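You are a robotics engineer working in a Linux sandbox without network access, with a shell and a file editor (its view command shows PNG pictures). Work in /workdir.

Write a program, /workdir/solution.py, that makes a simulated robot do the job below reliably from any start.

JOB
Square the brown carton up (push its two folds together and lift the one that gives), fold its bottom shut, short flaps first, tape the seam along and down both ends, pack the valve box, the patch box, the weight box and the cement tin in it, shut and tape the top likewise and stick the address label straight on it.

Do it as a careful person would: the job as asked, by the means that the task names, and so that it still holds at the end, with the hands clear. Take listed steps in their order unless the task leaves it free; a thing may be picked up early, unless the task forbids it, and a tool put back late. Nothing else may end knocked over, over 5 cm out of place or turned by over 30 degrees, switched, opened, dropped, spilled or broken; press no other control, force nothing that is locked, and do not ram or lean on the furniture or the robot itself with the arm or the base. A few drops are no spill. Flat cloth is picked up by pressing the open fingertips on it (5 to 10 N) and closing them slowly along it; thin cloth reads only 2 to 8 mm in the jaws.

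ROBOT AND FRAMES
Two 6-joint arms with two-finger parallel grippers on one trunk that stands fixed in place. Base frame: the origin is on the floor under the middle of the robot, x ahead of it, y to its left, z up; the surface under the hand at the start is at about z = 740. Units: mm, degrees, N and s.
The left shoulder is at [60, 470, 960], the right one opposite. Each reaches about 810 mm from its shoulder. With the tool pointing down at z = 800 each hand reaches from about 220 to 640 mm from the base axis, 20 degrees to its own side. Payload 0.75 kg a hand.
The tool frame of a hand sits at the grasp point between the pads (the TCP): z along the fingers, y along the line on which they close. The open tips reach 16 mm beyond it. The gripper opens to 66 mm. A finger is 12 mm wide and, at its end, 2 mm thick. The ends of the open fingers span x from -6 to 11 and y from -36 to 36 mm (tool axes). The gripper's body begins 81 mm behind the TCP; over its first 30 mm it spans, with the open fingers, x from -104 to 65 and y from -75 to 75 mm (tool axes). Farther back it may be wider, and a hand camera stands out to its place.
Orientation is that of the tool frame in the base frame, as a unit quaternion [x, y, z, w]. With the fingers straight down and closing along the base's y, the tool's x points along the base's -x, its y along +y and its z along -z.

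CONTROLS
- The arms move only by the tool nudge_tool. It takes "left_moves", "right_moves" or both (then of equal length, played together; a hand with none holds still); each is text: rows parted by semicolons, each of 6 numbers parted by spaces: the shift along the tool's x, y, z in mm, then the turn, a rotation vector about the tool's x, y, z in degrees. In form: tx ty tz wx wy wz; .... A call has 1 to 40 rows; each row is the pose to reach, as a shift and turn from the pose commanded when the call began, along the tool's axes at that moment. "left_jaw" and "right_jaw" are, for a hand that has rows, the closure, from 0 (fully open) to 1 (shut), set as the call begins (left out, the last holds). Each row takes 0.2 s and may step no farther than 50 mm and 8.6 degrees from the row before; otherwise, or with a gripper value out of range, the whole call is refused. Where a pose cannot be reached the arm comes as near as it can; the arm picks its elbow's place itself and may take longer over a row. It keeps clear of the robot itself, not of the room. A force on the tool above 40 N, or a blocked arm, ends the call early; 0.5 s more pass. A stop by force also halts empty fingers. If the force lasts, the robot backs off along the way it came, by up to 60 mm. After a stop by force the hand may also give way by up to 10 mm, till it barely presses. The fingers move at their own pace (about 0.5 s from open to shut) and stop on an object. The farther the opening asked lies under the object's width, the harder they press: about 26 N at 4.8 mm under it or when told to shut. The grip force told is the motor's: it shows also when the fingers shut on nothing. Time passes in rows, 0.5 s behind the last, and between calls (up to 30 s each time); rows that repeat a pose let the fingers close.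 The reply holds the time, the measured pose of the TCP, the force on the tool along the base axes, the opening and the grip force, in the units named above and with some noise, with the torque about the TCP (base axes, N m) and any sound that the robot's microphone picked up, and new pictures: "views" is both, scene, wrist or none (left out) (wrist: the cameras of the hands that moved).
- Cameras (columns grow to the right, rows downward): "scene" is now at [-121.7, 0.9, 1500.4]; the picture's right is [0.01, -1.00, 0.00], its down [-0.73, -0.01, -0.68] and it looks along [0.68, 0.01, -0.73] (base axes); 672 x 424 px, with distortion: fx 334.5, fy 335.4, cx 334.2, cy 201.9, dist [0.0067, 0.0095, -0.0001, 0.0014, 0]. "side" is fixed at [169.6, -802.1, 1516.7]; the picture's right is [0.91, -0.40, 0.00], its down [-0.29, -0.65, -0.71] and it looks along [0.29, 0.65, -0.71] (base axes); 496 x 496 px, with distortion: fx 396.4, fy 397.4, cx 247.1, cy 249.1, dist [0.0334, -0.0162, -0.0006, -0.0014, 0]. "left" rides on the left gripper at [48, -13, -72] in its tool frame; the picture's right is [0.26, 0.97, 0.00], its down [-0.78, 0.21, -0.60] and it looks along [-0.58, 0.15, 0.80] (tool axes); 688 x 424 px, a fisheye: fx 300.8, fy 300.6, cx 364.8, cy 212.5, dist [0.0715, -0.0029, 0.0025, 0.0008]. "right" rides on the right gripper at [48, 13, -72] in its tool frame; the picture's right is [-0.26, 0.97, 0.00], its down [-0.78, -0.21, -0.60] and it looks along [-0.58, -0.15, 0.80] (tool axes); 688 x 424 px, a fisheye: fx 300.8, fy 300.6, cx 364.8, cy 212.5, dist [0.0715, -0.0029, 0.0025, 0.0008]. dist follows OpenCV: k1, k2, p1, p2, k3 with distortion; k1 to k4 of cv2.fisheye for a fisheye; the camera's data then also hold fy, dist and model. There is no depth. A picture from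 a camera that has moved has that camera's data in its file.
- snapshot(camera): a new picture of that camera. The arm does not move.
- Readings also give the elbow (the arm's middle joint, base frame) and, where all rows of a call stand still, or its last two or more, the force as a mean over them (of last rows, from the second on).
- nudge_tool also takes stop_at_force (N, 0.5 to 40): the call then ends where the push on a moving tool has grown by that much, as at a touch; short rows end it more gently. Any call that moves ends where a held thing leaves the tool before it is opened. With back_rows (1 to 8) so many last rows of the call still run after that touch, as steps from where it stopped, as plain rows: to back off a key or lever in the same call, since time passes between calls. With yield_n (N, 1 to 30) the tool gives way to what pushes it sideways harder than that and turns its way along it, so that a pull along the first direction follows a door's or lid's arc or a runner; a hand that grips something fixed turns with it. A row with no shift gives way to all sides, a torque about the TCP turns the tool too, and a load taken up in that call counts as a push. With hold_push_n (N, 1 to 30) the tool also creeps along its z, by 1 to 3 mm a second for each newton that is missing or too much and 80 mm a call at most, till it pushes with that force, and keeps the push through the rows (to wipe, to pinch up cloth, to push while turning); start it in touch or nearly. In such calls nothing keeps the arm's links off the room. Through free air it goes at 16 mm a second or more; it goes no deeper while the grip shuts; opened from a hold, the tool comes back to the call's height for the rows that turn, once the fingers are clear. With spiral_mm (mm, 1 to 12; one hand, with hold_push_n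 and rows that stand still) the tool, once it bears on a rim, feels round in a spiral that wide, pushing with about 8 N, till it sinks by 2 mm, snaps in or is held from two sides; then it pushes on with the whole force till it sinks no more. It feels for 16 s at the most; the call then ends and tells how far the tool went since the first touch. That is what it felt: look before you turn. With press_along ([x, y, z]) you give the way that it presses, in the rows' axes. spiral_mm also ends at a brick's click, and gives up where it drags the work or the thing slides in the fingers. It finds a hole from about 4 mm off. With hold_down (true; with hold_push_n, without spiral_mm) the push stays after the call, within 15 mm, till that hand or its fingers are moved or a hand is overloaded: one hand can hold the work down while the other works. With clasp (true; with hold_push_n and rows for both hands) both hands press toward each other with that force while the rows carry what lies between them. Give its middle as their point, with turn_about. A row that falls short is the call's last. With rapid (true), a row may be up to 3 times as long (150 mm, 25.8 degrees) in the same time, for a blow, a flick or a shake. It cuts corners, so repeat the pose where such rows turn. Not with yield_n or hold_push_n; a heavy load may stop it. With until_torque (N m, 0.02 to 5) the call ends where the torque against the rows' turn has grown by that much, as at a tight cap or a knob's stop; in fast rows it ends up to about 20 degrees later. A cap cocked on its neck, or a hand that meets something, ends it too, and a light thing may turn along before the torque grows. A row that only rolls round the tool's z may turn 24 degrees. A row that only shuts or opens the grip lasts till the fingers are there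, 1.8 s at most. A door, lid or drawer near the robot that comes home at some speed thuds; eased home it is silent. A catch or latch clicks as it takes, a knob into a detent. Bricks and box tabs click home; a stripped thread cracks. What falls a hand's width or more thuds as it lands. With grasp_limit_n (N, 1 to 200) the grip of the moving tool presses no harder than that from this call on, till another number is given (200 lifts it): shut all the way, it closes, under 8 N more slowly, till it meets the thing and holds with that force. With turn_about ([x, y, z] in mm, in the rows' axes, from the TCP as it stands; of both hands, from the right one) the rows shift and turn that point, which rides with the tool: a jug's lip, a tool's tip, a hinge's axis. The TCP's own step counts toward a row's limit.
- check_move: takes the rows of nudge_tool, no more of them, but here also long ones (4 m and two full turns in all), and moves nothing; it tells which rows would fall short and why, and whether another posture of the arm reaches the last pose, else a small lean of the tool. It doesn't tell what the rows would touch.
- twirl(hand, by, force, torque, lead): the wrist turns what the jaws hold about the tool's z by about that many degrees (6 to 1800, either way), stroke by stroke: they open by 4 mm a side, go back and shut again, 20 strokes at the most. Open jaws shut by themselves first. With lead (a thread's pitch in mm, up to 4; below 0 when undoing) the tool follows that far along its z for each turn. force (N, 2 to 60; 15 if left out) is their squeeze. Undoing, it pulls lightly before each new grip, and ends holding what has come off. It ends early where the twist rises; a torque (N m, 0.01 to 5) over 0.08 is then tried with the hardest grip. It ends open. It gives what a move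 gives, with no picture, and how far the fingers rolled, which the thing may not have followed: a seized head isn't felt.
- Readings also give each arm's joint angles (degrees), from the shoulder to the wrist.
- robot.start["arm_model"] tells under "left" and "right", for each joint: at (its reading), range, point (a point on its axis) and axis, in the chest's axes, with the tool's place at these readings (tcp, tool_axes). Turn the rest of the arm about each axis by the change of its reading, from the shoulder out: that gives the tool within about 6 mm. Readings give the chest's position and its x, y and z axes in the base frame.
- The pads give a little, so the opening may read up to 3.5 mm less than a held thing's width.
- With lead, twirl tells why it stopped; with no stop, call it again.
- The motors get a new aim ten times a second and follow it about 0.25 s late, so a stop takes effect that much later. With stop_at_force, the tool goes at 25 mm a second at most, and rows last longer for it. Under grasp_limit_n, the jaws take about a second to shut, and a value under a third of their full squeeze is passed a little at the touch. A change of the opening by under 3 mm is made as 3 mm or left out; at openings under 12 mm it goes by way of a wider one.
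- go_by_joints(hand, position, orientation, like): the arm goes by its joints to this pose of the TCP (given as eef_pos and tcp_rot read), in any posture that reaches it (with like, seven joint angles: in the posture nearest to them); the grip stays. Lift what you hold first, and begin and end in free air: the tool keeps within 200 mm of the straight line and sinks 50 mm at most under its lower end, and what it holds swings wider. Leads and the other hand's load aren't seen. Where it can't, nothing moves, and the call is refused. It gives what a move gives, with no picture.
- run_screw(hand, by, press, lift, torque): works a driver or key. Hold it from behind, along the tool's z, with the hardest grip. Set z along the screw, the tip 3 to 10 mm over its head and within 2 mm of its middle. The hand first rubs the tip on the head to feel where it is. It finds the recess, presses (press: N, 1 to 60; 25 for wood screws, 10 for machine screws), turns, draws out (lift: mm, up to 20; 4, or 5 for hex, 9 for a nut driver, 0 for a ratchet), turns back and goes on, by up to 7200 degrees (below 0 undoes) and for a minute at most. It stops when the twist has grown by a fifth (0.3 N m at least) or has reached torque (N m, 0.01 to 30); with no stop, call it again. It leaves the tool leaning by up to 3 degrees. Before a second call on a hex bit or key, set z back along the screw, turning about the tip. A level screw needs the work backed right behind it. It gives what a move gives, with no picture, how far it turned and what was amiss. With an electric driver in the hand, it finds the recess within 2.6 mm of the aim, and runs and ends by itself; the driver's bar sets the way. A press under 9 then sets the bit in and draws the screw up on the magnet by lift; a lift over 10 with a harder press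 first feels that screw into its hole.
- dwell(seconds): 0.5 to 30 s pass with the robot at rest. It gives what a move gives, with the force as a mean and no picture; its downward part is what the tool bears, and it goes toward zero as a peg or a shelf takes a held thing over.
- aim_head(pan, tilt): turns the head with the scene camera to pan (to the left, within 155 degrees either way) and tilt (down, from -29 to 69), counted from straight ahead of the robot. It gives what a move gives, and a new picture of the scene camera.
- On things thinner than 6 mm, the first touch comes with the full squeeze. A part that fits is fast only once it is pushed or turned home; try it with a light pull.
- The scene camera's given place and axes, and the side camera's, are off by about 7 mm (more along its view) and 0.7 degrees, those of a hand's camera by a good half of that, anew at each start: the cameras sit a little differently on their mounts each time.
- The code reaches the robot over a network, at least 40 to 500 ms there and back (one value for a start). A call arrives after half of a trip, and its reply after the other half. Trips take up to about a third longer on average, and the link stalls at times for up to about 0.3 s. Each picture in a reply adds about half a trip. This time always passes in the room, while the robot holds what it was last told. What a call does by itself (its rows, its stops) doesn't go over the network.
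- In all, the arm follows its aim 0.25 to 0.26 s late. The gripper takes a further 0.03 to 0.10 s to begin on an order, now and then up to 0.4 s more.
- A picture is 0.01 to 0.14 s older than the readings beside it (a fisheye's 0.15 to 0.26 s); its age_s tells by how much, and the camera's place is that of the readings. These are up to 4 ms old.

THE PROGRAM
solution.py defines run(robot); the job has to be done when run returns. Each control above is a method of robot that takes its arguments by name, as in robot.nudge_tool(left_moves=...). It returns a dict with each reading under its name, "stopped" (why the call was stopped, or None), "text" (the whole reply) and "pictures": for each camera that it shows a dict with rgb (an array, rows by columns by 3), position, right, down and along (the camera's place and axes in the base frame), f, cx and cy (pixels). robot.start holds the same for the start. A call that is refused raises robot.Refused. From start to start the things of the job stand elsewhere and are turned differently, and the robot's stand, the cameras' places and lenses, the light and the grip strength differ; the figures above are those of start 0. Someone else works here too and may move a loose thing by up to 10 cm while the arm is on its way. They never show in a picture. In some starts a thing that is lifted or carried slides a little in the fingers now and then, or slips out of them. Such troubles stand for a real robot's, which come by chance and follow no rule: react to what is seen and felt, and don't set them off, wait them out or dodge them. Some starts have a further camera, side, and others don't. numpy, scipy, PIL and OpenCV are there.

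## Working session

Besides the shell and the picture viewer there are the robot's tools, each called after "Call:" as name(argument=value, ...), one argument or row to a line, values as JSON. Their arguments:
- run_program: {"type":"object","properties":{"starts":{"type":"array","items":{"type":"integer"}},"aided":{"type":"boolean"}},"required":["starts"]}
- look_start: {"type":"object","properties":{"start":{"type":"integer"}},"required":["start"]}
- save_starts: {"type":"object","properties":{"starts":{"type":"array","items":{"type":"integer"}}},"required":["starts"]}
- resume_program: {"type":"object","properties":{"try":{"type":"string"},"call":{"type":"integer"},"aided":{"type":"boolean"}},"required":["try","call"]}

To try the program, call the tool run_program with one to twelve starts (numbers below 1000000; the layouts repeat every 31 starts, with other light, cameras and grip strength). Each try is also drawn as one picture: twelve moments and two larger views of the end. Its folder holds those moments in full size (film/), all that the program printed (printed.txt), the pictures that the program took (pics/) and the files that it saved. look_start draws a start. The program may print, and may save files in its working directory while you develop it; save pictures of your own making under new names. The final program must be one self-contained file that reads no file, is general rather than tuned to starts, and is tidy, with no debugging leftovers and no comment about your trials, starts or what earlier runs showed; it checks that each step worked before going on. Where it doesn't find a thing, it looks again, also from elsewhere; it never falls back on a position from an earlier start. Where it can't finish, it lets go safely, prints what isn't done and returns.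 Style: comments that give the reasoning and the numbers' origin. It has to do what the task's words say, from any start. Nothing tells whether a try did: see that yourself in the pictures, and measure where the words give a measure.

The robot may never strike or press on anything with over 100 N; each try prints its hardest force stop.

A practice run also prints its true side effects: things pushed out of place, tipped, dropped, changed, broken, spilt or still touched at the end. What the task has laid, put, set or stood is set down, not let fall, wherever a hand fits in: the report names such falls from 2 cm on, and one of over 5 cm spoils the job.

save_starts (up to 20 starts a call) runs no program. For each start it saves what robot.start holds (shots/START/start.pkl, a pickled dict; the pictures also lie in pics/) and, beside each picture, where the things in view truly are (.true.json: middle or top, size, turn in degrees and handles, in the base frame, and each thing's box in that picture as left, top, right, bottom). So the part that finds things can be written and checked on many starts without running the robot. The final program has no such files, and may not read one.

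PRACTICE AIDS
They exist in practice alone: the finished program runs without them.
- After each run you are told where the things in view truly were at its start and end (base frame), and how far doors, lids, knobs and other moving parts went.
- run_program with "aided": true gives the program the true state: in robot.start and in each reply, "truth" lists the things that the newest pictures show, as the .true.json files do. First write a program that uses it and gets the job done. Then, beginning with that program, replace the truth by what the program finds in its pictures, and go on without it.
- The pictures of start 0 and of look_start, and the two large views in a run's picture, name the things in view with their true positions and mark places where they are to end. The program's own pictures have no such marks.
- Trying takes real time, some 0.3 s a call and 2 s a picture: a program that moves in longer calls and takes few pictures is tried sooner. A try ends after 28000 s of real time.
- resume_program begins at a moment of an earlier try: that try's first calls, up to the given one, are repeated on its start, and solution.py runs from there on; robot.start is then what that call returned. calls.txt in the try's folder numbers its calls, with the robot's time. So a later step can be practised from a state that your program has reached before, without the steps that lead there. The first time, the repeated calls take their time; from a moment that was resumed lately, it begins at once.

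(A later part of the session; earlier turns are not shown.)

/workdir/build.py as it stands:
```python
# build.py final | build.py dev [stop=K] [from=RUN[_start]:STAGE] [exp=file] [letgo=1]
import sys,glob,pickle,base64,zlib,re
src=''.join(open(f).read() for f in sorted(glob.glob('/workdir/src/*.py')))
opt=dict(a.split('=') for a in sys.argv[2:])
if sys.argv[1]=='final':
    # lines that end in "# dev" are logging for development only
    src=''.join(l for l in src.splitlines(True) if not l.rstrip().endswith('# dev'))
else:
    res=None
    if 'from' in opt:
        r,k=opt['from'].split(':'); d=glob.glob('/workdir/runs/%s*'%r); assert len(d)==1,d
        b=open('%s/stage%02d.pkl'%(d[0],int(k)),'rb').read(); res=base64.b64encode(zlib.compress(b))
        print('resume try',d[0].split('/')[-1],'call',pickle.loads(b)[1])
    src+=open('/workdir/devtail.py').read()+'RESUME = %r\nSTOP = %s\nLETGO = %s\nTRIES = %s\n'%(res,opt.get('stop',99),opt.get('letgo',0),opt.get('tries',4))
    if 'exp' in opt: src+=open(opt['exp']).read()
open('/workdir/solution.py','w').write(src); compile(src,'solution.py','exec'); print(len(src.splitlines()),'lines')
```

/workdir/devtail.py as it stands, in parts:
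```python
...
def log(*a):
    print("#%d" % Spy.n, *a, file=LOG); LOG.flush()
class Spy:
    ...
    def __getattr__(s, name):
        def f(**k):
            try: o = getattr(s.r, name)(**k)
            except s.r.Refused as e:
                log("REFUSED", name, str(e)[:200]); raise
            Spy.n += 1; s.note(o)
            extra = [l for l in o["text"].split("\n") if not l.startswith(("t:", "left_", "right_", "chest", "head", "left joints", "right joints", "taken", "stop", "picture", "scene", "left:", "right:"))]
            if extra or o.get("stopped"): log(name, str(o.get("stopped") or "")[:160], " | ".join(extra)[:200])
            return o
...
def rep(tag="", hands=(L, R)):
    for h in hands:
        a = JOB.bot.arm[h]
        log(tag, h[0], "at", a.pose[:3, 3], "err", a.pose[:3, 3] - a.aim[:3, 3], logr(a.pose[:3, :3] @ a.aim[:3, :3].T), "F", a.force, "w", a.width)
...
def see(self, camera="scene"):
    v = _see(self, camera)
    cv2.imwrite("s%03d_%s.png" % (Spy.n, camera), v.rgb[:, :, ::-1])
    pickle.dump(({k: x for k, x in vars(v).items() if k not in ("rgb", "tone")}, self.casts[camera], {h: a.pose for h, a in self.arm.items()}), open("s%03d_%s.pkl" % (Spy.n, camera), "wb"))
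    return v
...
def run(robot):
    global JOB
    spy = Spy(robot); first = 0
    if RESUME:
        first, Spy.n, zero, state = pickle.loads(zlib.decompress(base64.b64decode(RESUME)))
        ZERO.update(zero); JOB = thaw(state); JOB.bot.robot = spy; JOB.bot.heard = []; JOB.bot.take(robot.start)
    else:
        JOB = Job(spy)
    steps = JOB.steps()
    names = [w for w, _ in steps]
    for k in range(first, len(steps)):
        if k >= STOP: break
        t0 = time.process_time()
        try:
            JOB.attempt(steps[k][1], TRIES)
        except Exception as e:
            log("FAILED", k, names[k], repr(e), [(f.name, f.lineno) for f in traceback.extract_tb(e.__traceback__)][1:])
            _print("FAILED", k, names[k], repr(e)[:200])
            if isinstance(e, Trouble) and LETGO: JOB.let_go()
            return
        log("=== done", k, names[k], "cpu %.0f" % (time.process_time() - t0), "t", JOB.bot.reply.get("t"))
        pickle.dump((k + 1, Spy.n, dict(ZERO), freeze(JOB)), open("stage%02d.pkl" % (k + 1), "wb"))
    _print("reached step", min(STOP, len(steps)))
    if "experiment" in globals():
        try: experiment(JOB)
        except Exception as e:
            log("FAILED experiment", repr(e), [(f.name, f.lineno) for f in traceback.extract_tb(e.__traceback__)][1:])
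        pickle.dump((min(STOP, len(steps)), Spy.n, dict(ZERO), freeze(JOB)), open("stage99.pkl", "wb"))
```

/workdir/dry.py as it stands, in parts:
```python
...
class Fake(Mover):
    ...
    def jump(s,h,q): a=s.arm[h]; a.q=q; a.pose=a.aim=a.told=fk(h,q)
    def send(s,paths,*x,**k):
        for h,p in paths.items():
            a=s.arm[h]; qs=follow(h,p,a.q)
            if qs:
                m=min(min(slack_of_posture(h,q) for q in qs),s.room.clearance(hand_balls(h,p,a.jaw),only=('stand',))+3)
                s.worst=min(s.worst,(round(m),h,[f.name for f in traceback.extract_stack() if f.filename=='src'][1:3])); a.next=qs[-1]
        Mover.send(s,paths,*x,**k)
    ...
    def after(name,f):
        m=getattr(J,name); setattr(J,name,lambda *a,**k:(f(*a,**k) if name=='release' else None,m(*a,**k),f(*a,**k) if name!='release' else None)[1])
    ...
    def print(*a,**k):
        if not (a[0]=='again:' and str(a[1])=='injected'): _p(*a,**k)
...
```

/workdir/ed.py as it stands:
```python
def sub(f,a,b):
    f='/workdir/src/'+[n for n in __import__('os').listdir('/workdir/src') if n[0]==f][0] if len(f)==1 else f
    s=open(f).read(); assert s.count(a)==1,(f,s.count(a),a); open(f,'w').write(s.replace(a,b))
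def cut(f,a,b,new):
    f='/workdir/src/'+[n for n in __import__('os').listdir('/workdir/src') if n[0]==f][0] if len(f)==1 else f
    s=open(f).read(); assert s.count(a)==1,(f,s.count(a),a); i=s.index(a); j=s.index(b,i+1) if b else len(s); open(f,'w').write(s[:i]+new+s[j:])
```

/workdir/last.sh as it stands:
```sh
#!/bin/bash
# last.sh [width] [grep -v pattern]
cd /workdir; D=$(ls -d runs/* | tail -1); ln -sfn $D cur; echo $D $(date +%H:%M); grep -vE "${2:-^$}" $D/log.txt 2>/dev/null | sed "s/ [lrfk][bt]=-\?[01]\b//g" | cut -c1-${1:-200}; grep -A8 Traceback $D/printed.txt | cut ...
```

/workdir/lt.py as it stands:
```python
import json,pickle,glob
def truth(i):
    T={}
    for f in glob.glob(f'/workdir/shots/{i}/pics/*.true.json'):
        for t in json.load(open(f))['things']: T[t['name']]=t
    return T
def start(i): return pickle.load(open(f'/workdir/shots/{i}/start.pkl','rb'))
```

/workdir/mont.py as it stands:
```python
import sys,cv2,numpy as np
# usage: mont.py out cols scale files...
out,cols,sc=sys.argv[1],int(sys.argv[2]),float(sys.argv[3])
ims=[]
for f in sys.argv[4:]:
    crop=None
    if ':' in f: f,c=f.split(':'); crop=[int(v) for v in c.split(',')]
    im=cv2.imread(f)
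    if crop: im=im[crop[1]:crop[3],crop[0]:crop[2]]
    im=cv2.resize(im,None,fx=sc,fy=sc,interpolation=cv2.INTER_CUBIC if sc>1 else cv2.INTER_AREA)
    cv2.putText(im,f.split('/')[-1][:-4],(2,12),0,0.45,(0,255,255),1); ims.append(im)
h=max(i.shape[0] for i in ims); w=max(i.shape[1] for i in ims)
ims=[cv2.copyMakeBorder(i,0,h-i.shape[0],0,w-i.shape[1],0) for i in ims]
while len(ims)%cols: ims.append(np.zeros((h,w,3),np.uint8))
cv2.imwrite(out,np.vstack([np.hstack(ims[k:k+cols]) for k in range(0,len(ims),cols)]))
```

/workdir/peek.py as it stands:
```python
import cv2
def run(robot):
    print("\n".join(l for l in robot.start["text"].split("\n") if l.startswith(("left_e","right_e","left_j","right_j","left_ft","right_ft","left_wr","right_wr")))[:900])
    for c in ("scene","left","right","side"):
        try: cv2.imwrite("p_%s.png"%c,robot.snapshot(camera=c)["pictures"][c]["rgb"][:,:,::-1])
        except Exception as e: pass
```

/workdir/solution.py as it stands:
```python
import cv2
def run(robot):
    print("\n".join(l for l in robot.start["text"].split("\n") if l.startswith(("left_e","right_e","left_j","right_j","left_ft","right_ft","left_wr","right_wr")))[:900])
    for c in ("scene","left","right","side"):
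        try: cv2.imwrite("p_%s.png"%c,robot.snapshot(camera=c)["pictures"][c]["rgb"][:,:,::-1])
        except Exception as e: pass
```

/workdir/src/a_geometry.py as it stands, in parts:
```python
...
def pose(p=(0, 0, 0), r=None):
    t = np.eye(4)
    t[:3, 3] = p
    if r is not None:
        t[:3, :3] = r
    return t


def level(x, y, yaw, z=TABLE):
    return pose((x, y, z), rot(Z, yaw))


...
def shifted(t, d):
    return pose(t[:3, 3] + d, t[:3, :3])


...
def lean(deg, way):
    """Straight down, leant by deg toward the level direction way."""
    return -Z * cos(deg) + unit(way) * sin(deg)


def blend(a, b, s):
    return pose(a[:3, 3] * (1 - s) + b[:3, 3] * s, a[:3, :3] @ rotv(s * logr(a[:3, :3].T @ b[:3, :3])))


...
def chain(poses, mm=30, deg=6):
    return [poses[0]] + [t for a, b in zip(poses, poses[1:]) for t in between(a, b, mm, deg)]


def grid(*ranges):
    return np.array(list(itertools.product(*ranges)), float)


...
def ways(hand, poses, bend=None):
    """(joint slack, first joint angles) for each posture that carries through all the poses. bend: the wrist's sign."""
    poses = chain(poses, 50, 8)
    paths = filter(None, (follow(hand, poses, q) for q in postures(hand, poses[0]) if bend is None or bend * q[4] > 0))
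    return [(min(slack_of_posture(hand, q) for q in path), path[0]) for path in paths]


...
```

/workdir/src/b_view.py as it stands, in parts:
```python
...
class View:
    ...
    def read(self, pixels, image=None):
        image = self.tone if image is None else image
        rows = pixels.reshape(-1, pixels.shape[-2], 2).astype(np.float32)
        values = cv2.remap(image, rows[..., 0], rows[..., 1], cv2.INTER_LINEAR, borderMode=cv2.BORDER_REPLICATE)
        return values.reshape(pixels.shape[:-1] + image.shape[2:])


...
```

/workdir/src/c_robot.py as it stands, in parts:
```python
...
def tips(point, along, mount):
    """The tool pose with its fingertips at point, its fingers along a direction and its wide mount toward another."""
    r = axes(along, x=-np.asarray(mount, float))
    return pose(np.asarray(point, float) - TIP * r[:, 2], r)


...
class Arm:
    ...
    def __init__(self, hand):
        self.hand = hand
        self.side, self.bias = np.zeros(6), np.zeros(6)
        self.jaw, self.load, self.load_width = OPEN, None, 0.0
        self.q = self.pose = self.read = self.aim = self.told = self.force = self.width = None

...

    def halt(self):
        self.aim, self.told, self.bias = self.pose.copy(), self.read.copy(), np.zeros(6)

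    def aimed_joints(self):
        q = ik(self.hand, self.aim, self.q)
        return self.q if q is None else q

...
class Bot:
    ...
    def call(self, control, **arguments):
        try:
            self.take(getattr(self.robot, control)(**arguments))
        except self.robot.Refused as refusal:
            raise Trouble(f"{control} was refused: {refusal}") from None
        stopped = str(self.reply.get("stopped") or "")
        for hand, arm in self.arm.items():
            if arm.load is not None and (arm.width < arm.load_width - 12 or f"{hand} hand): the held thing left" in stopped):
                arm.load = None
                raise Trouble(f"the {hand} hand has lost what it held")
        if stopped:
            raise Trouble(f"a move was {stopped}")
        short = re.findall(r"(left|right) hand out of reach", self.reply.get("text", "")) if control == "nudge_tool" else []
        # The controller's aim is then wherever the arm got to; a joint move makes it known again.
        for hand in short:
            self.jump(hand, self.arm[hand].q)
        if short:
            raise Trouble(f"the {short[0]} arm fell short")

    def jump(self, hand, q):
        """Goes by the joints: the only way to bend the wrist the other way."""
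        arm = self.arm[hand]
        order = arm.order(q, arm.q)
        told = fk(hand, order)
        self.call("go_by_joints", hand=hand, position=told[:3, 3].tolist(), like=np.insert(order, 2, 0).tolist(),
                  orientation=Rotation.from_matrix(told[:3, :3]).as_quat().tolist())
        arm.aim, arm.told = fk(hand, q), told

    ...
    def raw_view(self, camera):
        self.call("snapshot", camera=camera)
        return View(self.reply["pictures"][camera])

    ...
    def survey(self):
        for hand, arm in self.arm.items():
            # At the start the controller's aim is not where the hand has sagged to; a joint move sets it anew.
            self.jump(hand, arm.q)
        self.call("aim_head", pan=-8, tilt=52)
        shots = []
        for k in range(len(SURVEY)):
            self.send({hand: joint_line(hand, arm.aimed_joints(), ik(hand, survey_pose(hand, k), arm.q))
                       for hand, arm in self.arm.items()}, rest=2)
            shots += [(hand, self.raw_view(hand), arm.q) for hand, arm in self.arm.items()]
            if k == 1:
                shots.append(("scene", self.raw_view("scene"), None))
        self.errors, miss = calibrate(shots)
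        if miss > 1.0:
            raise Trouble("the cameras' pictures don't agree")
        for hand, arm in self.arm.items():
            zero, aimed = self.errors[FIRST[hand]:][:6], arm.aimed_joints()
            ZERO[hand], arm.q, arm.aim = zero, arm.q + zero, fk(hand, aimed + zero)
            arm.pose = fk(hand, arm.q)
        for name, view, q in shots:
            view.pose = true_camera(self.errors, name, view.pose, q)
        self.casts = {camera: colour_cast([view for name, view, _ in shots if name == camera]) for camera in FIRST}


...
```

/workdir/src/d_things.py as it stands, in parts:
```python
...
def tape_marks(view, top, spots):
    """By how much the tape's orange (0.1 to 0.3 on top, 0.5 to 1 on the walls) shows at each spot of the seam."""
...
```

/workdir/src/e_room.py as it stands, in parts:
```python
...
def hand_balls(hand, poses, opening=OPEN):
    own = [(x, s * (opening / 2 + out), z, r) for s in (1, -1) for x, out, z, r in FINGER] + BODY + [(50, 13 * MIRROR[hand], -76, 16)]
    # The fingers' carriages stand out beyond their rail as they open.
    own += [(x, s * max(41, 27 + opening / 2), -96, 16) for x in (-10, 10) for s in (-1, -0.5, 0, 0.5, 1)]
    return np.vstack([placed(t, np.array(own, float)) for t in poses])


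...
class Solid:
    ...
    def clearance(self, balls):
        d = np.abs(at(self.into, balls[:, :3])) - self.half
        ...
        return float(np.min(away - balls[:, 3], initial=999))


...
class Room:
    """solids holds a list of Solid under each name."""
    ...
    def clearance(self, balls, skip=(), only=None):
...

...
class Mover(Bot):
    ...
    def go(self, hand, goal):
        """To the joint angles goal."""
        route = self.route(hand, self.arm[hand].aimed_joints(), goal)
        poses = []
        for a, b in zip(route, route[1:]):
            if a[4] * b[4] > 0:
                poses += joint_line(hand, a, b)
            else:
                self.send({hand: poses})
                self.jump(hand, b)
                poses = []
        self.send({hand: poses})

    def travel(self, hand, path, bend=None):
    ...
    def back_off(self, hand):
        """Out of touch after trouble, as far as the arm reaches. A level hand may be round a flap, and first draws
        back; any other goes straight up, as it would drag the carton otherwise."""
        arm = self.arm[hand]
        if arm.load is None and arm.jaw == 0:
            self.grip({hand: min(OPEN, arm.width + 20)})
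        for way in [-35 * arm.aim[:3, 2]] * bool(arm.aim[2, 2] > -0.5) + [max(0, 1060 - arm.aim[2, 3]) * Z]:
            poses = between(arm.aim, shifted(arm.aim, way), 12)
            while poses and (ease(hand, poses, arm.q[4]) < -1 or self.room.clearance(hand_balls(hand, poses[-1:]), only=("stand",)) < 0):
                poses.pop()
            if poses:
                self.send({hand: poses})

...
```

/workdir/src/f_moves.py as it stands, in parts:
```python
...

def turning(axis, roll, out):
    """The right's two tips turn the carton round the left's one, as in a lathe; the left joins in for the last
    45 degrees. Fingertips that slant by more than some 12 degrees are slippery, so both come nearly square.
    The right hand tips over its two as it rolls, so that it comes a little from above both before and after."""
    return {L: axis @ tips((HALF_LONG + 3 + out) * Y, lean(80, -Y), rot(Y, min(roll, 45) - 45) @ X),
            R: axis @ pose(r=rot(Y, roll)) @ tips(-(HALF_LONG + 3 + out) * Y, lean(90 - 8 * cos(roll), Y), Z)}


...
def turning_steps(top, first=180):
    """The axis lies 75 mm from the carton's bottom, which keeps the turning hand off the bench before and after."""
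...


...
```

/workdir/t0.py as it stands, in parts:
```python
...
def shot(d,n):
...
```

Call:
resume_program(
  try="099_start1",
  call=283,
)

```text
start 1: the program ran to its end; ended at 704 s after 4 calls; force stops 1, the hardest at 40 N; side effects: depot carton right top is still touched; picture: runs/100_start1/film.png
truly, at the start (base frame, mm): brown carton middle [442.0, -192.0, 742.0], turned -75.0 degrees; valve box middle [317.0, 270.0, 761.0], turned -166.0 degrees; brown carton inside top [399.0, -203.0, 828.0], turned -75.0 degrees; patch box middle [435.0, 121.0, 756.0], turned 165.0 degrees; weight box middle [407.0, 224.0, 757.0], turned -89.0 degrees; cement tin middle [361.0, 26.0, 766.0], turned -94.0 degrees; address label middle [566.0, 149.0, 815.0], turned -59.0 degrees; brown carton left bottom flap middle [346.0, -181.0, 749.0], turned to 0.0 degrees (shut 90.0, open 0.0); brown carton left wall middle [433.0, -158.0, 749.0], turned to 2.0 degrees (shut 90.0, open 0.0); brown carton front bottom flap middle [352.0, -216.0, 742.0], turned to 0.0 degrees (shut 90.0, open 0.0); brown carton left top flap middle [520.0, -134.0, 749.0], turned to 0.0 degrees (shut 90.0, open 0.0); brown carton front top flap middle [533.0, -167.0, 742.0], turned to 0.0 degrees (shut 90.0, open 0.0); brown carton back bottom flap middle [396.0, -380.0, 752.0], turned to 0.0 degrees (shut 90.0, open 0.0); brown carton back wall middle [486.0, -356.0, 752.0], turned to 178.0 degrees (shut 90.0, open 0.0); brown carton right bottom flap middle [408.0, -413.0, 745.0], turned to -0.0 degrees (shut 90.0, open 0.0); brown carton right wall middle [495.0, -390.0, 745.0], turned to 2.0 degrees (shut 90.0, open 0.0)
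truly, at the end (base frame, mm): brown carton middle [382.0, -48.0, 793.0], turned -76.0 degrees; valve box middle [317.0, 270.0, 761.0], turned -166.0 degrees; patch box middle [470.0, 125.0, 756.0], turned -179.0 degrees; weight box middle [407.0, 224.0, 757.0], turned -89.0 degrees; cement tin middle [348.0, 153.0, 766.0], turned -93.0 degrees; address label middle [566.0, 149.0, 815.0], turned -59.0 degrees; brown carton left top flap middle [269.0, 48.0, 882.0], turned to 0.5 degrees (shut 90.0, open 0.0); brown carton left wall middle [269.0, 49.0, 792.0], turned to 89.5 degrees (shut 90.0, open 0.0); brown carton right top flap middle [327.0, -188.0, 882.0], turned to 0.1 degrees (shut 90.0, open 0.0); brown carton right wall middle [327.0, -188.0, 793.0], turned to 89.5 degrees (shut 90.0, open 0.0); brown carton left bottom flap middle [280.0, 7.0, 745.0], turned to 89.9 degrees (shut 90.0, open 0.0); brown carton right bottom flap middle [317.0, -146.0, 746.0], turned to 89.9 degrees (shut 90.0, open 0.0); brown carton front top flap middle [382.0, -48.0, 886.0], turned to -0.0 degrees (shut 90.0, open 0.0); brown carton front bottom flap middle [341.0, -59.0, 742.0], turned to 90.1 degrees (shut 90.0, open 0.0); brown carton back top flap middle [215.0, -91.0, 886.0], turned to 1.0 degrees (shut 90.0, open 0.0); brown carton back bottom flap middle [256.0, -81.0, 742.0], turned to 90.2 degrees (shut 90.0, open 0.0)
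truly, parts that move: brown carton left bottom flap turns from 90 (shut) to 0 (open) degrees: 0 at the start, -0.1 to 116.2 on the way, 89.9 at the end; brown carton left wall turns from 90 (shut) to 0 (open) degrees: 2 at the start, 2 to 134.4 on the way, 89.5 at the end; brown carton front bottom flap turns from 90 (shut) to 0 (open) degrees: 0 at the start, 0 to 90.3 on the way, 90.1 at the end; brown carton left top flap turns from 90 (shut) to 0 (open) degrees: 0 at the start, 0 to 0.5 on the way, 0.5 at the end; brown carton front top flap turns from 90 (shut) to 0 (open) degrees: 0 at the start, -1.2 to 1 on the way, -0 at the end; brown carton back bottom flap turns from 90 (shut) to 0 (open) degrees: 0 at the start, -0.7 to 90.3 on the way, 90.2 at the end; brown carton back wall turns from 90 (shut) to 0 (open) degrees: 178 at the start, 45.6 to 178 on the way, 90.5 at the end; brown carton right bottom flap turns from 90 (shut) to 0 (open) degrees: -0 at the start, -0.1 to 121.9 on the way, 89.9 at the end
left_eef_pos: [305.4, 73.7, 844.0]
left_ft_force: [4.6, -5.6, -12.1]
left_wrist_torque: [-0.33, -0.14, 0.02]
left_joint angles: [48.7, 33.7, 0.0, 134.1, -24.7, -67.5, 51.4]
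left_elbow: [203.0, 308.0, 1175.9]
right_eef_pos: [385.9, -190.1, 841.9]
right_ft_force: [10.5, 0.9, -10.0]
right_wrist_torque: [0.4, 0.13, 0.08]
right_joint angles: [13.4, 43.6, 0.0, 107.1, 81.7, 83.9, -147.1]
right_elbow: [303.1, -411.9, 1136.0]
```

Call:
resume_program(
  try="099_start2",
  call=293,
)

```text
start 2: the program ran to its end; ended at 615 s after 4 calls; force stops 1, the hardest at 40 N; side effects: none; picture: runs/101_start2/film.png
truly, at the start (base frame, mm): valve box middle [321.0, 35.0, 761.0], turned 91.0 degrees; brown carton inside top [409.0, -172.0, 828.0], turned -82.0 degrees; patch box middle [338.0, 226.0, 756.0], turned -124.0 degrees; weight box middle [455.0, 152.0, 757.0], turned -18.0 degrees; cement tin middle [490.0, 10.0, 766.0], turned -89.0 degrees; address label middle [554.0, 140.0, 815.0], turned -92.0 degrees; brown carton front bottom flap middle [360.0, -179.0, 742.0], turned to 0.0 degrees (shut 90.0, open 0.0); brown carton back bottom flap middle [384.0, -347.0, 752.0], turned to 0.0 degrees (shut 90.0, open 0.0); brown carton left bottom flap middle [360.0, -144.0, 749.0], turned to 0.0 degrees (shut 90.0, open 0.0); brown carton back wall middle [477.0, -335.0, 752.0], turned to 178.0 degrees (shut 90.0, open 0.0); brown carton left wall middle [449.0, -132.0, 749.0], turned to 2.0 degrees (shut 90.0, open 0.0); brown carton front top flap middle [546.0, -154.0, 742.0], turned to 0.0 degrees (shut 90.0, open 0.0); brown carton back top flap middle [570.0, -322.0, 752.0], turned to 0.0 degrees (shut 90.0, open 0.0); brown carton left top flap middle [538.0, -119.0, 749.0], turned to 0.0 degrees (shut 90.0, open 0.0); red tape gun middle [432.0, -541.0, 769.0], turned 8.0 degrees; spare tape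 roll middle [470.0, 300.0, 764.0], turned -90.0 degrees
truly, at the end (base frame, mm): brown carton middle [432.0, -24.0, 792.0], turned -72.0 degrees; valve box middle [306.0, 314.0, 761.0], turned 44.0 degrees; patch box middle [338.0, 227.0, 756.0], turned -124.0 degrees; weight box middle [455.0, 152.0, 757.0], turned -18.0 degrees; cement tin middle [481.0, 59.0, 766.0], turned -89.0 degrees; address label middle [554.0, 140.0, 815.0], turned -92.0 degrees; brown carton right wall middle [387.0, -168.0, 792.0], turned to 89.0 degrees (shut 90.0, open 0.0); brown carton left wall middle [312.0, 64.0, 792.0], turned to 89.0 degrees (shut 90.0, open 0.0); brown carton left top flap middle [312.0, 63.0, 882.0], turned to 0.2 degrees (shut 90.0, open 0.0); brown carton right top flap middle [387.0, -168.0, 882.0], turned to -0.2 degrees (shut 90.0, open 0.0); brown carton right bottom flap middle [373.0, -127.0, 746.0], turned to 89.9 degrees (shut 90.0, open 0.0); brown carton left bottom flap middle [326.0, 23.0, 746.0], turned to 89.9 degrees (shut 90.0, open 0.0); brown carton back bottom flap middle [308.0, -67.0, 742.0], turned to 90.2 degrees (shut 90.0, open 0.0); brown carton back wall middle [267.0, -80.0, 792.0], turned to 91.0 degrees (shut 90.0, open 0.0); brown carton front bottom flap middle [391.0, -38.0, 742.0], turned to 90.2 degrees (shut 90.0, open 0.0); brown carton back top flap middle [268.0, -80.0, 886.0], turned to 1.2 degrees (shut 90.0, open 0.0)
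truly, parts that move: brown carton front bottom flap turns from 90 (shut) to 0 (open) degrees: 0 at the start, -1.5 to 90.3 on the way, 90.2 at the end; brown carton back bottom flap turns from 90 (shut) to 0 (open) degrees: 0 at the start, -1.5 to 90.3 on the way, 90.2 at the end; brown carton left bottom flap turns from 90 (shut) to 0 (open) degrees: 0 at the start, 0 to 111.7 on the way, 89.9 at the end; brown carton back wall turns from 90 (shut) to 0 (open) degrees: 178 at the start, 46.1 to 178 on the way, 91 at the end; brown carton left wall turns from 90 (shut) to 0 (open) degrees: 2 at the start, 2 to 133.9 on the way, 89 at the end; brown carton front top flap turns from 90 (shut) to 0 (open) degrees: 0 at the start, -2.1 to 2.8 on the way, -0.2 at the end; brown carton back top flap turns from 90 (shut) to 0 (open) degrees: 0 at the start, 0 to 2.6 on the way, 1.2 at the end; brown carton left top flap turns from 90 (shut) to 0 (open) degrees: 0 at the start, 0 to 0.2 on the way, 0.2 at the end
left_eef_pos: [291.7, 76.7, 814.8]
left_ft_force: [-4.5, 6.1, 3.1]
left_wrist_torque: [-0.3, -0.14, -0.1]
left_joint angles: [49.0, 40.8, 0.0, 133.6, -25.6, -74.8, 49.5]
left_elbow: [218.1, 287.9, 1147.9]
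right_eef_pos: [411.1, -196.2, 827.7]
right_ft_force: [2.5, 0.2, -1.3]
right_wrist_torque: [0.28, 0.12, 0.27]
right_joint angles: [11.4, 48.9, 0.0, 104.0, 86.8, 86.0, -156.5]
right_elbow: [320.0, -418.0, 1112.1]
```

```bash
cd /workdir; python3 mont.py v/a.png 3 0.7 runs/100_start1/p_scene.png runs/100_start1/p_left.png runs/100_start1/p_right.png runs/101_start2/p_scene.png runs/101_start2/p_left.png runs/101_start2/p_right.png; grep -n "mirror\|np.delete(a - b" src/e_room.py
```

```text
143:            if a[4] * b[4] < 0 and np.delete(a - b, 4).any():
```

View /workdir/v/a.png

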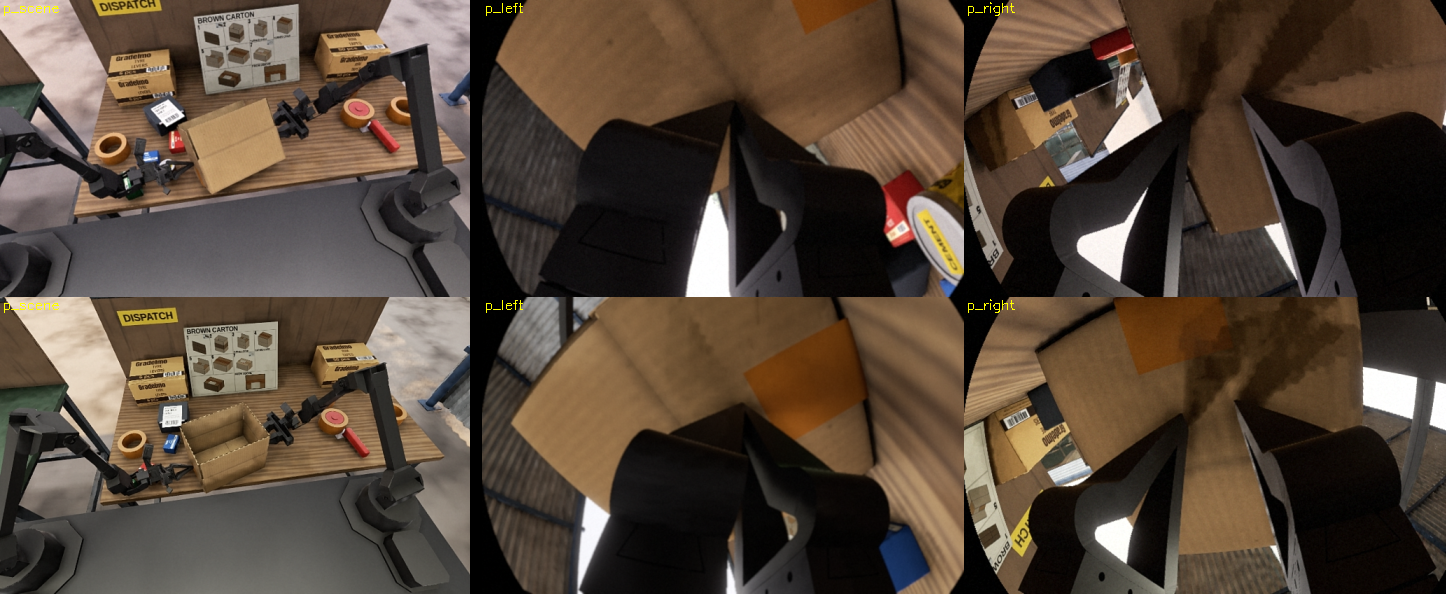

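```bash
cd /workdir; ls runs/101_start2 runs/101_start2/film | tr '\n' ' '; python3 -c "
import cv2
im=cv2.imread('runs/101_start2/film.png'); print(im.shape); h=im.shape[0]; cv2.imwrite('v/a.png',im[int(h*0.55):])"
```

```text
runs/101_start2: calls.txt film film.png p_left.png p_right.png p_scene.png p_side.png pics printed.txt solution.py  runs/101_start2/film: 00_0s.png 01_28s.png 02_82s.png 03_107s.png 04_137s.png 05_177s.png 06_211s.png 07_273s.png 08_340s.png 09_426s.png 10_531s.png 11_615s.png (1000, 1280, 3)
```

View /workdir/v/a.png

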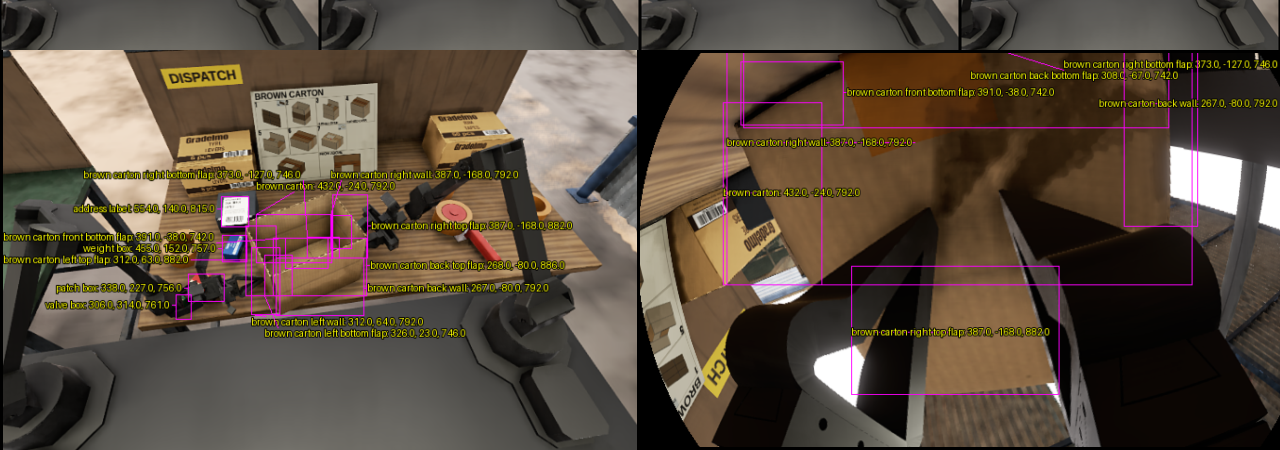

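```bash
cd /workdir; cat > /tmp/k.py <<'E'
exec(open('t0.py').read())
room=Room()
for px in (345,390):
  P=level(px,-55,18,TABLE+ON_FLAPS)
  for a in (-100,-120,-135,-150):
    S=turning_steps(P)
    f=lambda axis,roll,out: axis @ tips((HALF_LONG + 3 + out) * Y, lean(80, -Y), rot(Y, roll+a) @ X)
    path=[shifted(f(*S[0],18),70*Z),f(*S[0],18)]+[f(*s,-9) for s in S]+[f(*S[-1],18)]; path+=[shifted(path[-1],70*Z)]
    low=lambda t:(lambda b:(b[:,2]-b[:,3]).min()-TABLE)(hand_balls(L,[t],0))
    print(px,a,[(round(s),q[4]>0) for s,q in ways(L,path)],'stand',round(room.clearance(hand_balls(L,chain(path),0))),'low',round(low(path[1])),round(low(path[-2])))
low=lambda t:(lambda b:(b[:,2]-b[:,3]).min()-TABLE)(hand_balls(R,[t],26))
print([round(low(turning(*s,0)[R])) for s in S])
E
python3 /tmp/k.py
```

```text
345 -100 [] stand 14 low 35 22
345 -120 [(12, np.False_)] stand 14 low 45 24
345 -135 [(27, np.False_)] stand 14 low 58 29
345 -150 [(28, np.False_)] stand 14 low 75 36
390 -100 [] stand 58 low 35 22
390 -120 [(7, np.False_)] stand 58 low 45 24
390 -135 [(22, np.False_)] stand 58 low 58 29
390 -150 [(28, np.False_)] stand 46 low 75 36
[29, 104, 105, 110, 119, 131, 133, 133, 133, 137, 146, 143, 141, 137, 35, 20]
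```

```bash
cd /workdir; python3 - <<'E'
from ed import *
cut('f','def turning(axis, roll, out):','            R: axis @ pose(r=rot(Y, roll))','''def turning(axis, roll, out):
    """Both hands roll with the carton, as in a lathe; the left's mount swings over the top, clear of bench and stand.
    Fingertips that slant by more than some 12 degrees are slippery, so both come nearly square.
    The right hand tips over its two as it rolls, so that it comes a little from above both before and after."""
    return {L: axis @ tips((HALF_LONG + 3 + out) * Y, lean(80, -Y), rot(Y, roll - 145) @ X),
''')
# resync after stops
sub('c','''    def halt(self):
        self.aim, self.told, self.bias = self.pose.copy(), self.read.copy(), np.zeros(6)
''','''    def halt(self):
        """The controller's aim is now near where the hand has got to; only a joint move makes it known exactly again."""
        self.aim, self.told, self.bias, self.adrift = self.pose.copy(), self.read.copy(), np.zeros(6), True
''')
sub('c','self.jaw, self.load, self.load_width = OPEN, None, 0.0','self.jaw, self.load, self.load_width, self.adrift = OPEN, None, 0.0, True')
sub('c','arm.aim, arm.told = fk(hand, q), told','arm.aim, arm.told, arm.adrift = fk(hand, q), told, False')
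sub('c','''        # The controller's aim is then wherever the arm got to; a joint move makes it known again.
        for hand in short:
            self.jump(hand, self.arm[hand].q)
        if short:
''','''        for hand in short:
            self.arm[hand].halt()
        if short:
''')
sub('c','''            # At the start the controller's aim is not where the hand has sagged to; a joint move sets it anew.
''','')
sub('e','''        self.send({hand: poses})

    def travel''','''        self.send({hand: poses})
        if self.arm[hand].adrift:
            self.jump(hand, goal)

    def travel''')
E
sed -i 's/if extra or o.get("stopped"): log(name, str(o.get("stopped") or "")\[:160\], " | ".join(extra)\[:200\])/if extra or o.get("stopped"): log(name, str(o.get("stopped") or "")[:90], " | ".join(extra)[:200], *([o[h + "_ft_force"] for h in (L, R)] if o.get("stopped") else []))/' devtail.py
sed -i 's/JOB.bot.robot = spy;/JOB.bot.robot = spy; [vars(a).setdefault("adrift", False) for a in JOB.bot.arm.values()];/' devtail.py
cat > /tmp/e1.py <<'E'
_move = Bot.move
def move(self, goals, mm=30, deg=6, **o):
    if traceback.extract_stack()[-2].name == "clasp" and mm == 10 and deg == 6:
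        for k in range(2):
            for i in range(4):
                _move(self, {h: blend(self.arm[h].aim, g[k], 1 / (4 - i)) for h, g in goals.items()}, mm=4); rep("out", [R])
                log(self.arm[R].q, self.reply["right_wrist_torque"])
            if k == 0:
                cv2.imwrite("side.png", self.raw_view("side").rgb[:, :, ::-1]); self.see(R)
    else: _move(self, goals, mm, deg, **o)
Bot.move = move
E
python3 build.py dev from=099_start2:9 stop=10 exp=/tmp/e1.py
```

```text
resume try 099_start2 call 264
2584 lines
```

```bash
cd /workdir; python3 - <<'E'
from ed import *
sub('e','''        self.send({hand: poses})
        if self.arm[hand].adrift:
            self.jump(hand, goal)
''','''        self.send({hand: poses})
''')
sub('e','''        route = self.route(hand, self.arm[hand].aimed_joints(), goal)
''','''        arm = self.arm[hand]
        if arm.adrift:
            self.jump(hand, arm.q)
        route = self.route(hand, arm.aimed_joints(), goal)
''')
E
python3 build.py dev from=099_start2:9 stop=10 exp=/tmp/e1.py
```

```text
resume try 099_start2 call 264
2585 lines
```

Call:
resume_program(
  try="099_start2",
  call=264,
  aided=true,
)

```text
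start 2: the program ran to its end; ended at 640 s after 50 calls; force stops 0; side effects: none; picture: runs/102_start2/film.png
truly, at the start (base frame, mm): valve box middle [321.0, 35.0, 761.0], turned 91.0 degrees; brown carton inside top [409.0, -172.0, 828.0], turned -82.0 degrees; patch box middle [338.0, 226.0, 756.0], turned -124.0 degrees; weight box middle [455.0, 152.0, 757.0], turned -18.0 degrees; cement tin middle [490.0, 10.0, 766.0], turned -89.0 degrees; address label middle [554.0, 140.0, 815.0], turned -92.0 degrees; brown carton front bottom flap middle [360.0, -179.0, 742.0], turned to 0.0 degrees (shut 90.0, open 0.0); brown carton back bottom flap middle [384.0, -347.0, 752.0], turned to 0.0 degrees (shut 90.0, open 0.0); brown carton left bottom flap middle [360.0, -144.0, 749.0], turned to 0.0 degrees (shut 90.0, open 0.0); brown carton back wall middle [477.0, -335.0, 752.0], turned to 178.0 degrees (shut 90.0, open 0.0); brown carton left wall middle [449.0, -132.0, 749.0], turned to 2.0 degrees (shut 90.0, open 0.0); brown carton front top flap middle [546.0, -154.0, 742.0], turned to 0.0 degrees (shut 90.0, open 0.0); brown carton back top flap middle [570.0, -322.0, 752.0], turned to 0.0 degrees (shut 90.0, open 0.0); brown carton left top flap middle [538.0, -119.0, 749.0], turned to 0.0 degrees (shut 90.0, open 0.0); red tape gun middle [432.0, -541.0, 769.0], turned 8.0 degrees; spare tape roll middle [470.0, 300.0, 764.0], turned -90.0 degrees
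truly, at the end (base frame, mm): brown carton middle [429.0, -26.0, 792.0], turned -72.0 degrees; valve box middle [306.0, 314.0, 761.0], turned 44.0 degrees; brown carton inside top [346.0, -53.0, 748.0], turned -72.0 degrees; patch box middle [338.0, 226.0, 756.0], turned -124.0 degrees; weight box middle [455.0, 152.0, 757.0], turned -18.0 degrees; cement tin middle [481.0, 59.0, 766.0], turned -89.0 degrees; address label middle [554.0, 140.0, 815.0], turned -92.0 degrees; brown carton right top flap middle [385.0, -170.0, 882.0], turned to 0.0 degrees (shut 90.0, open 0.0)
truly, parts that move: brown carton front bottom flap turns from 90 (shut) to 0 (open) degrees: 0 at the start, -1.5 to 90.3 on the way, 90.2 at the end; brown carton back bottom flap turns from 90 (shut) to 0 (open) degrees: 0 at the start, -1.5 to 90.3 on the way, 90.2 at the end; brown carton left bottom flap turns from 90 (shut) to 0 (open) degrees: 0 at the start, 0 to 111.7 on the way, 89.9 at the end; brown carton back wall turns from 90 (shut) to 0 (open) degrees: 178 at the start, 46.1 to 178 on the way, 91 at the end; brown carton left wall turns from 90 (shut) to 0 (open) degrees: 2 at the start, 2 to 133.9 on the way, 89 at the end; brown carton front top flap turns from 90 (shut) to 0 (open) degrees: 0 at the start, -2.1 to 2.8 on the way, 0 at the end; brown carton back top flap turns from 90 (shut) to 0 (open) degrees: 0 at the start, 0 to 2.6 on the way, 1.2 at the end; brown carton left top flap turns from 90 (shut) to 0 (open) degrees: 0 at the start, 0 to 0 on the way, -0 at the end
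reached step 10
```

```bash
cd /workdir; ./last.sh 170 | sed 's/  */ /g' | tail -26
```

```text
#288 out r at [ 394.5 -207.4 974.8] err [ 0.5 -1.5 -1.5] [-0.3 -0.3 0.1] F [-0.7 0.1 -8.3] w 65.9
#288 [ 11.1 23.4 106.9 76. 87.3 -130.9] [-0.21, -0.13, -0.39]
#291 standing [345.4 -54.5 18.2 -1.7 83.8 87. 88.1 86.5] 0.57 K [341.4 -55.5 876. ] yaw 17.8 l_z 0.00 h_z -1.00 th 89 rb=90 kb=90
#297 give -3 7.1 [-8.7 18.2 9.7] [10.9 -5. -5.2]
#298 give -5 11.2 [-10.8 22. 11.9] [11.7 -8.8 -7.1]
#301 carried K [346.7 -55.3 792.4] yaw 18.4 l_z 0.00 h_z 1.00 th 89 lb=89 rb=89 fb=90 kb=90
#301 l at [304.4 76.2 819.6] err [1.6 1.2 3.8] [-0.4 -0.5 0.3] F [-9.6 17.3 15.5] w 0.0
#301 r at [ 395. -189.9 816.8] err [ 6.9 -5.8 1.6] [-0.1 -0.6 -0.8] F [-3.6 -9.2 6.7] w 26.2
#302 out r at [ 392.6 -190.1 815.6] err [ 2.7 -0.7 0.3] [-0.2 -0.9 -0. ] F [-5.3 0.2 5. ] w 26.0
#302 [ 13.2 49.2 103.3 81.7 84.8 -153.3] [-0.36, -0.06, -0.28]
#303 out r at [ 392.8 -194.4 815.2] err [ 1.3 0.4 -0.1] [-0.2 -0.7 0.1] F [-5. -0.4 6.7] w 26.0
#303 [ 12.6 49.3 103.3 81.1 85.2 -153.3] [-0.34, -0.1, -0.3]
#304 out r at [ 394.2 -199.9 815.3] err [0.9 0.2 0.1] [-0.2 -0.7 0.2] F [-7. -1.4 6.2] w 26.0
#304 [ 11.8 49.3 103.2 80.3 85.6 -153.3] [-0.31, -0.06, -0.23]
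#305 out r at [ 395.3 -204.7 815.3] err [0.2 0.7 0.1] [-0.2 -0.7 0.1] F [-7.4 0. 6.4] w 26.0
#305 [ 11.1 49.3 103.2 79.7 85.9 -153.3] [-0.34, -0.14, -0.28]
#308 out r at [ 394.5 -206.4 831.1] err [-0.6 -1. -1.6] [-0.6 0.1 -0. ] F [ 10.2 3.2 -10.9] w 26.0
#308 [ 10.9 46.5 104.6 79.4 86.1 -151. ] [-0.35, -0.14, -0.29]
#309 out r at [ 394. -206.5 848.4] err [-1.1 -1.1 -1.8] [-0.4 -0. 0.2] F [ 10.6 2.7 -10.6] w 26.0
#309 [ 10.9 43.8 105.5 79.2 86.7 -149.5] [-0.13, -0.06, -0.19]
#310 out r at [ 394.4 -206.4 866.9] err [-0.7 -1. -0.9] [-0.5 -0.1 -0. ] F [ 10.8 2.5 -10.1] w 26.0
#310 [ 10.9 40.7 106.5 79.2 86.8 -147.4] [-0.28, -0.16, -0.31]
#311 out r at [ 394.4 -206.5 883.9] err [-0.6 -1.1 -1.3] [-0.7 0.2 0.1] F [11.4 2.9 -8.8] w 26.0
#311 [ 10.9 38.1 106.9 78.9 87.3 -144.9] [-0.26, -0.12, -0.24]
#314 turned {180: (array([352.6, -53.5, 18.5]), 0.58), 0: (array([350.2, -53.4, 18.4]), 0.63), 90: (array([326.6, -65. , 18.6]), 0.5)}
#314 === done 9 turn the carton over cpu 3 t None
```

```bash
cd /workdir; cat > /tmp/t.py <<'E'
exec(open('t0.py').read())
import re
for d in ('099_start1','099_start2','099_start4'):
    lines=open(f'runs/{d}/log.txt').read().split('\n')
    a=next(i for i,l in enumerate(lines) if 'done 8 ' in l); b=next(i for i,l in enumerate(lines) if 'done 9 ' in l)
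    for l in lines[a:b+8]:
        m=re.match(r'#(\d+) (standing|turned).*?\[\s*([-\d.]+)[ ,]+([-\d.]+)[ ,]+([-\d.]+)',l)
        if m:
            v=shot(d,int(m[1])); top=level(*map(float,m.groups()[2:]),TABLE+ON_FLAPS)
            k=tape_marks(v,top,grid([0],np.linspace(-110,110,12),[2]))
            print(d[4:],m[1],m[2],m[3],round(np.median(k),2),(100*k).round().astype(int))
E
python3 /tmp/t.py; grep -E "lying|bent|stands|standing|PRINT|86 |48 " runs/099_start8/log.txt | grep -v " r at" | sed "s/ [lrfk][bt]=-\?[0-9]*\b//g; s/  */ /g" | cut -c1-130
```

```text
start1 257 standing 385.3 0.2 [11 13 15 17 18 20 20 20 19 22 22 23]
start1 273 standing 344.2 0.19 [18 20 16 18 19 21 19 20 19 21 20 19]
start1 291 turned 306.4 0.13 [-6  4 16 21 12 12 14 15 13 13 14 17]
start1 294 standing 305.3 0.11 [-2  2  5 15 10 11 15 11 11 14 14 14]
start2 267 standing 377.8 0.16 [10 12 11 14 14 16 17 17 17 19 19 17]
start2 282 standing 345.5 0.16 [15 15 15 15 16 17 17 16 17 17 15 16]
start2 301 turned 355.9 0.1 [-3 13 20 -5  9 12 13 13 10 11  6 10]
start2 304 standing 353.2 0.12 [-4 15 18 -7 12 13 13 13 12 12  7 10]
start4 295 standing 378.9 0.13 [ 9 10 10 14 13 12 12 13 15 15 15 14]
start4 311 standing 346. 0.14 [14 14 14 14 15 15 13 13 14 15 14 12]
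start4 326 turned 349.8 0.09 [-7  0  8  5 13  9  9 12 11 10  9 10]
start4 329 standing 347.8 0.09 [-7 -1 11  6  8 12 10 14 12 11  8  5]
#98 48 K [369.1 -92.7 806.6] yaw -0.2 l_z 0.01 h_z 0.00 th 47
#101 86 K [370.7 -38. 832.5] yaw -0.5 l_z 0.03 h_z -0.00 th 88
#104 bent 126 K [369.2 -25. 815.9] yaw -0.6 l_z 0.02 h_z 0.00 th 126
#109 lying [ 367.5 -100.6 0.3 -10.2] 0.61 K [ 365.8 -102.7 827.5] yaw -0.2 l_z -0.00 h_z 0.00 th 80
#114 bent 134 K [368.3 -22.9 803.7] yaw -0.5 l_z -0.00 h_z 0.00 th 135
#119 lying [369.3 -78.5 0.2 4.2] 0.66 K [367. -80.1 828.5] yaw 0.0 l_z 0.00 h_z -0.00 th 94
#124 bent 55 K [ 368. -131.5 810.5] yaw 0.0 l_z -0.02 h_z 0.00 th 48
#129 lying [368.3 -86.5 -0.4 -15.3] 0.62 K [366.5 -89. 825.5] yaw -1.1 l_z 0.00 h_z 0.00 th 74
#134 bent 67 K [ 364.9 -101.9 813. ] yaw -0.5 l_z -0.00 h_z 0.00 th 54
#139 lying [367.5 -82.6 0.2 -21.4] 0.61 K [365.8 -85. 822.6] yaw -1.1 l_z -0.00 h_z -0.00 th 68
#144 bent 84 K [365.2 -78.5 819. ] yaw -0.1 l_z 0.00 h_z 0.00 th 62
#149 lying [366.7 -76.3 0.3 -26.7] 0.63 no carton in truth
#154 bent 105 K [367.3 -59.6 823.8] yaw -0.6 l_z -0.00 h_z -0.00 th 109
#156 PRINT again: the carton won't stay square [('square_up', 1909)]
#162 lying [368.9 -79.2 0.2 3.6] 0.67 K [367.1 -81.3 828.5] yaw -0.6 l_z 0.00 h_z -0.00 th 94
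#174 stands 0.61 lies 0.25
#175 standing [ 361.1 -158.6 40. -13.7 1. -3. -1.2 2.6] 0.61 K [ 358.9 -159.6 876. ] yaw 39.5 l_z -0.00 h_z -1.00 th 76
#186 standing [ 376.3 -166.1 32.5 -1.9 60.9 65.9 4.6 0.1] 0.23 K [ 416.7 -135. 876. ] yaw -50.3 l_z 0.00 h_z -1.00 th 57
#186 PRINT again: the carton isn't seen standing [('fold_short', 1987), ('see_standing', 1961)]
#192 standing [ 416.2 -234.6 8.6 0.7 77.9 67.8 37.2 1.9] 0.33 K [ 416.7 -135. 876. ] yaw -50.3 l_z 0.00 h_z -1.00 th 57
#192 PRINT again: the carton isn't seen standing [('fold_short', 1975), ('see_flaps', 1967), ('see_standing', 1961)]
#198 standing [ 416.8 -231.3 7.9 4. 66.3 64.5 -5.5 0.9] 0.34 K [ 416.7 -135. 876. ] yaw -50.3 l_z 0.00 h_z -1.00 th 57
#198 PRINT again: the carton isn't seen standing [('fold_short', 1975), ('see_flaps', 1967), ('see_standing', 1961)]
#204 standing [ 416.9 -231.5 7.8 4.1 67.2 64.7 -5.8 0.8] 0.35 K [ 416.7 -135. 876. ] yaw -50.3 l_z 0.00 h_z -1.00 th 57
#204 PRINT again: the carton isn't seen standing [('fold_short', 1975), ('see_flaps', 1967), ('see_standing', 1961)]
#204 FAILED 5 fold the bottom's short flaps Trouble("the carton isn't seen standing") [('attempt', 1542), ('fold_short', 1975), ('
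```

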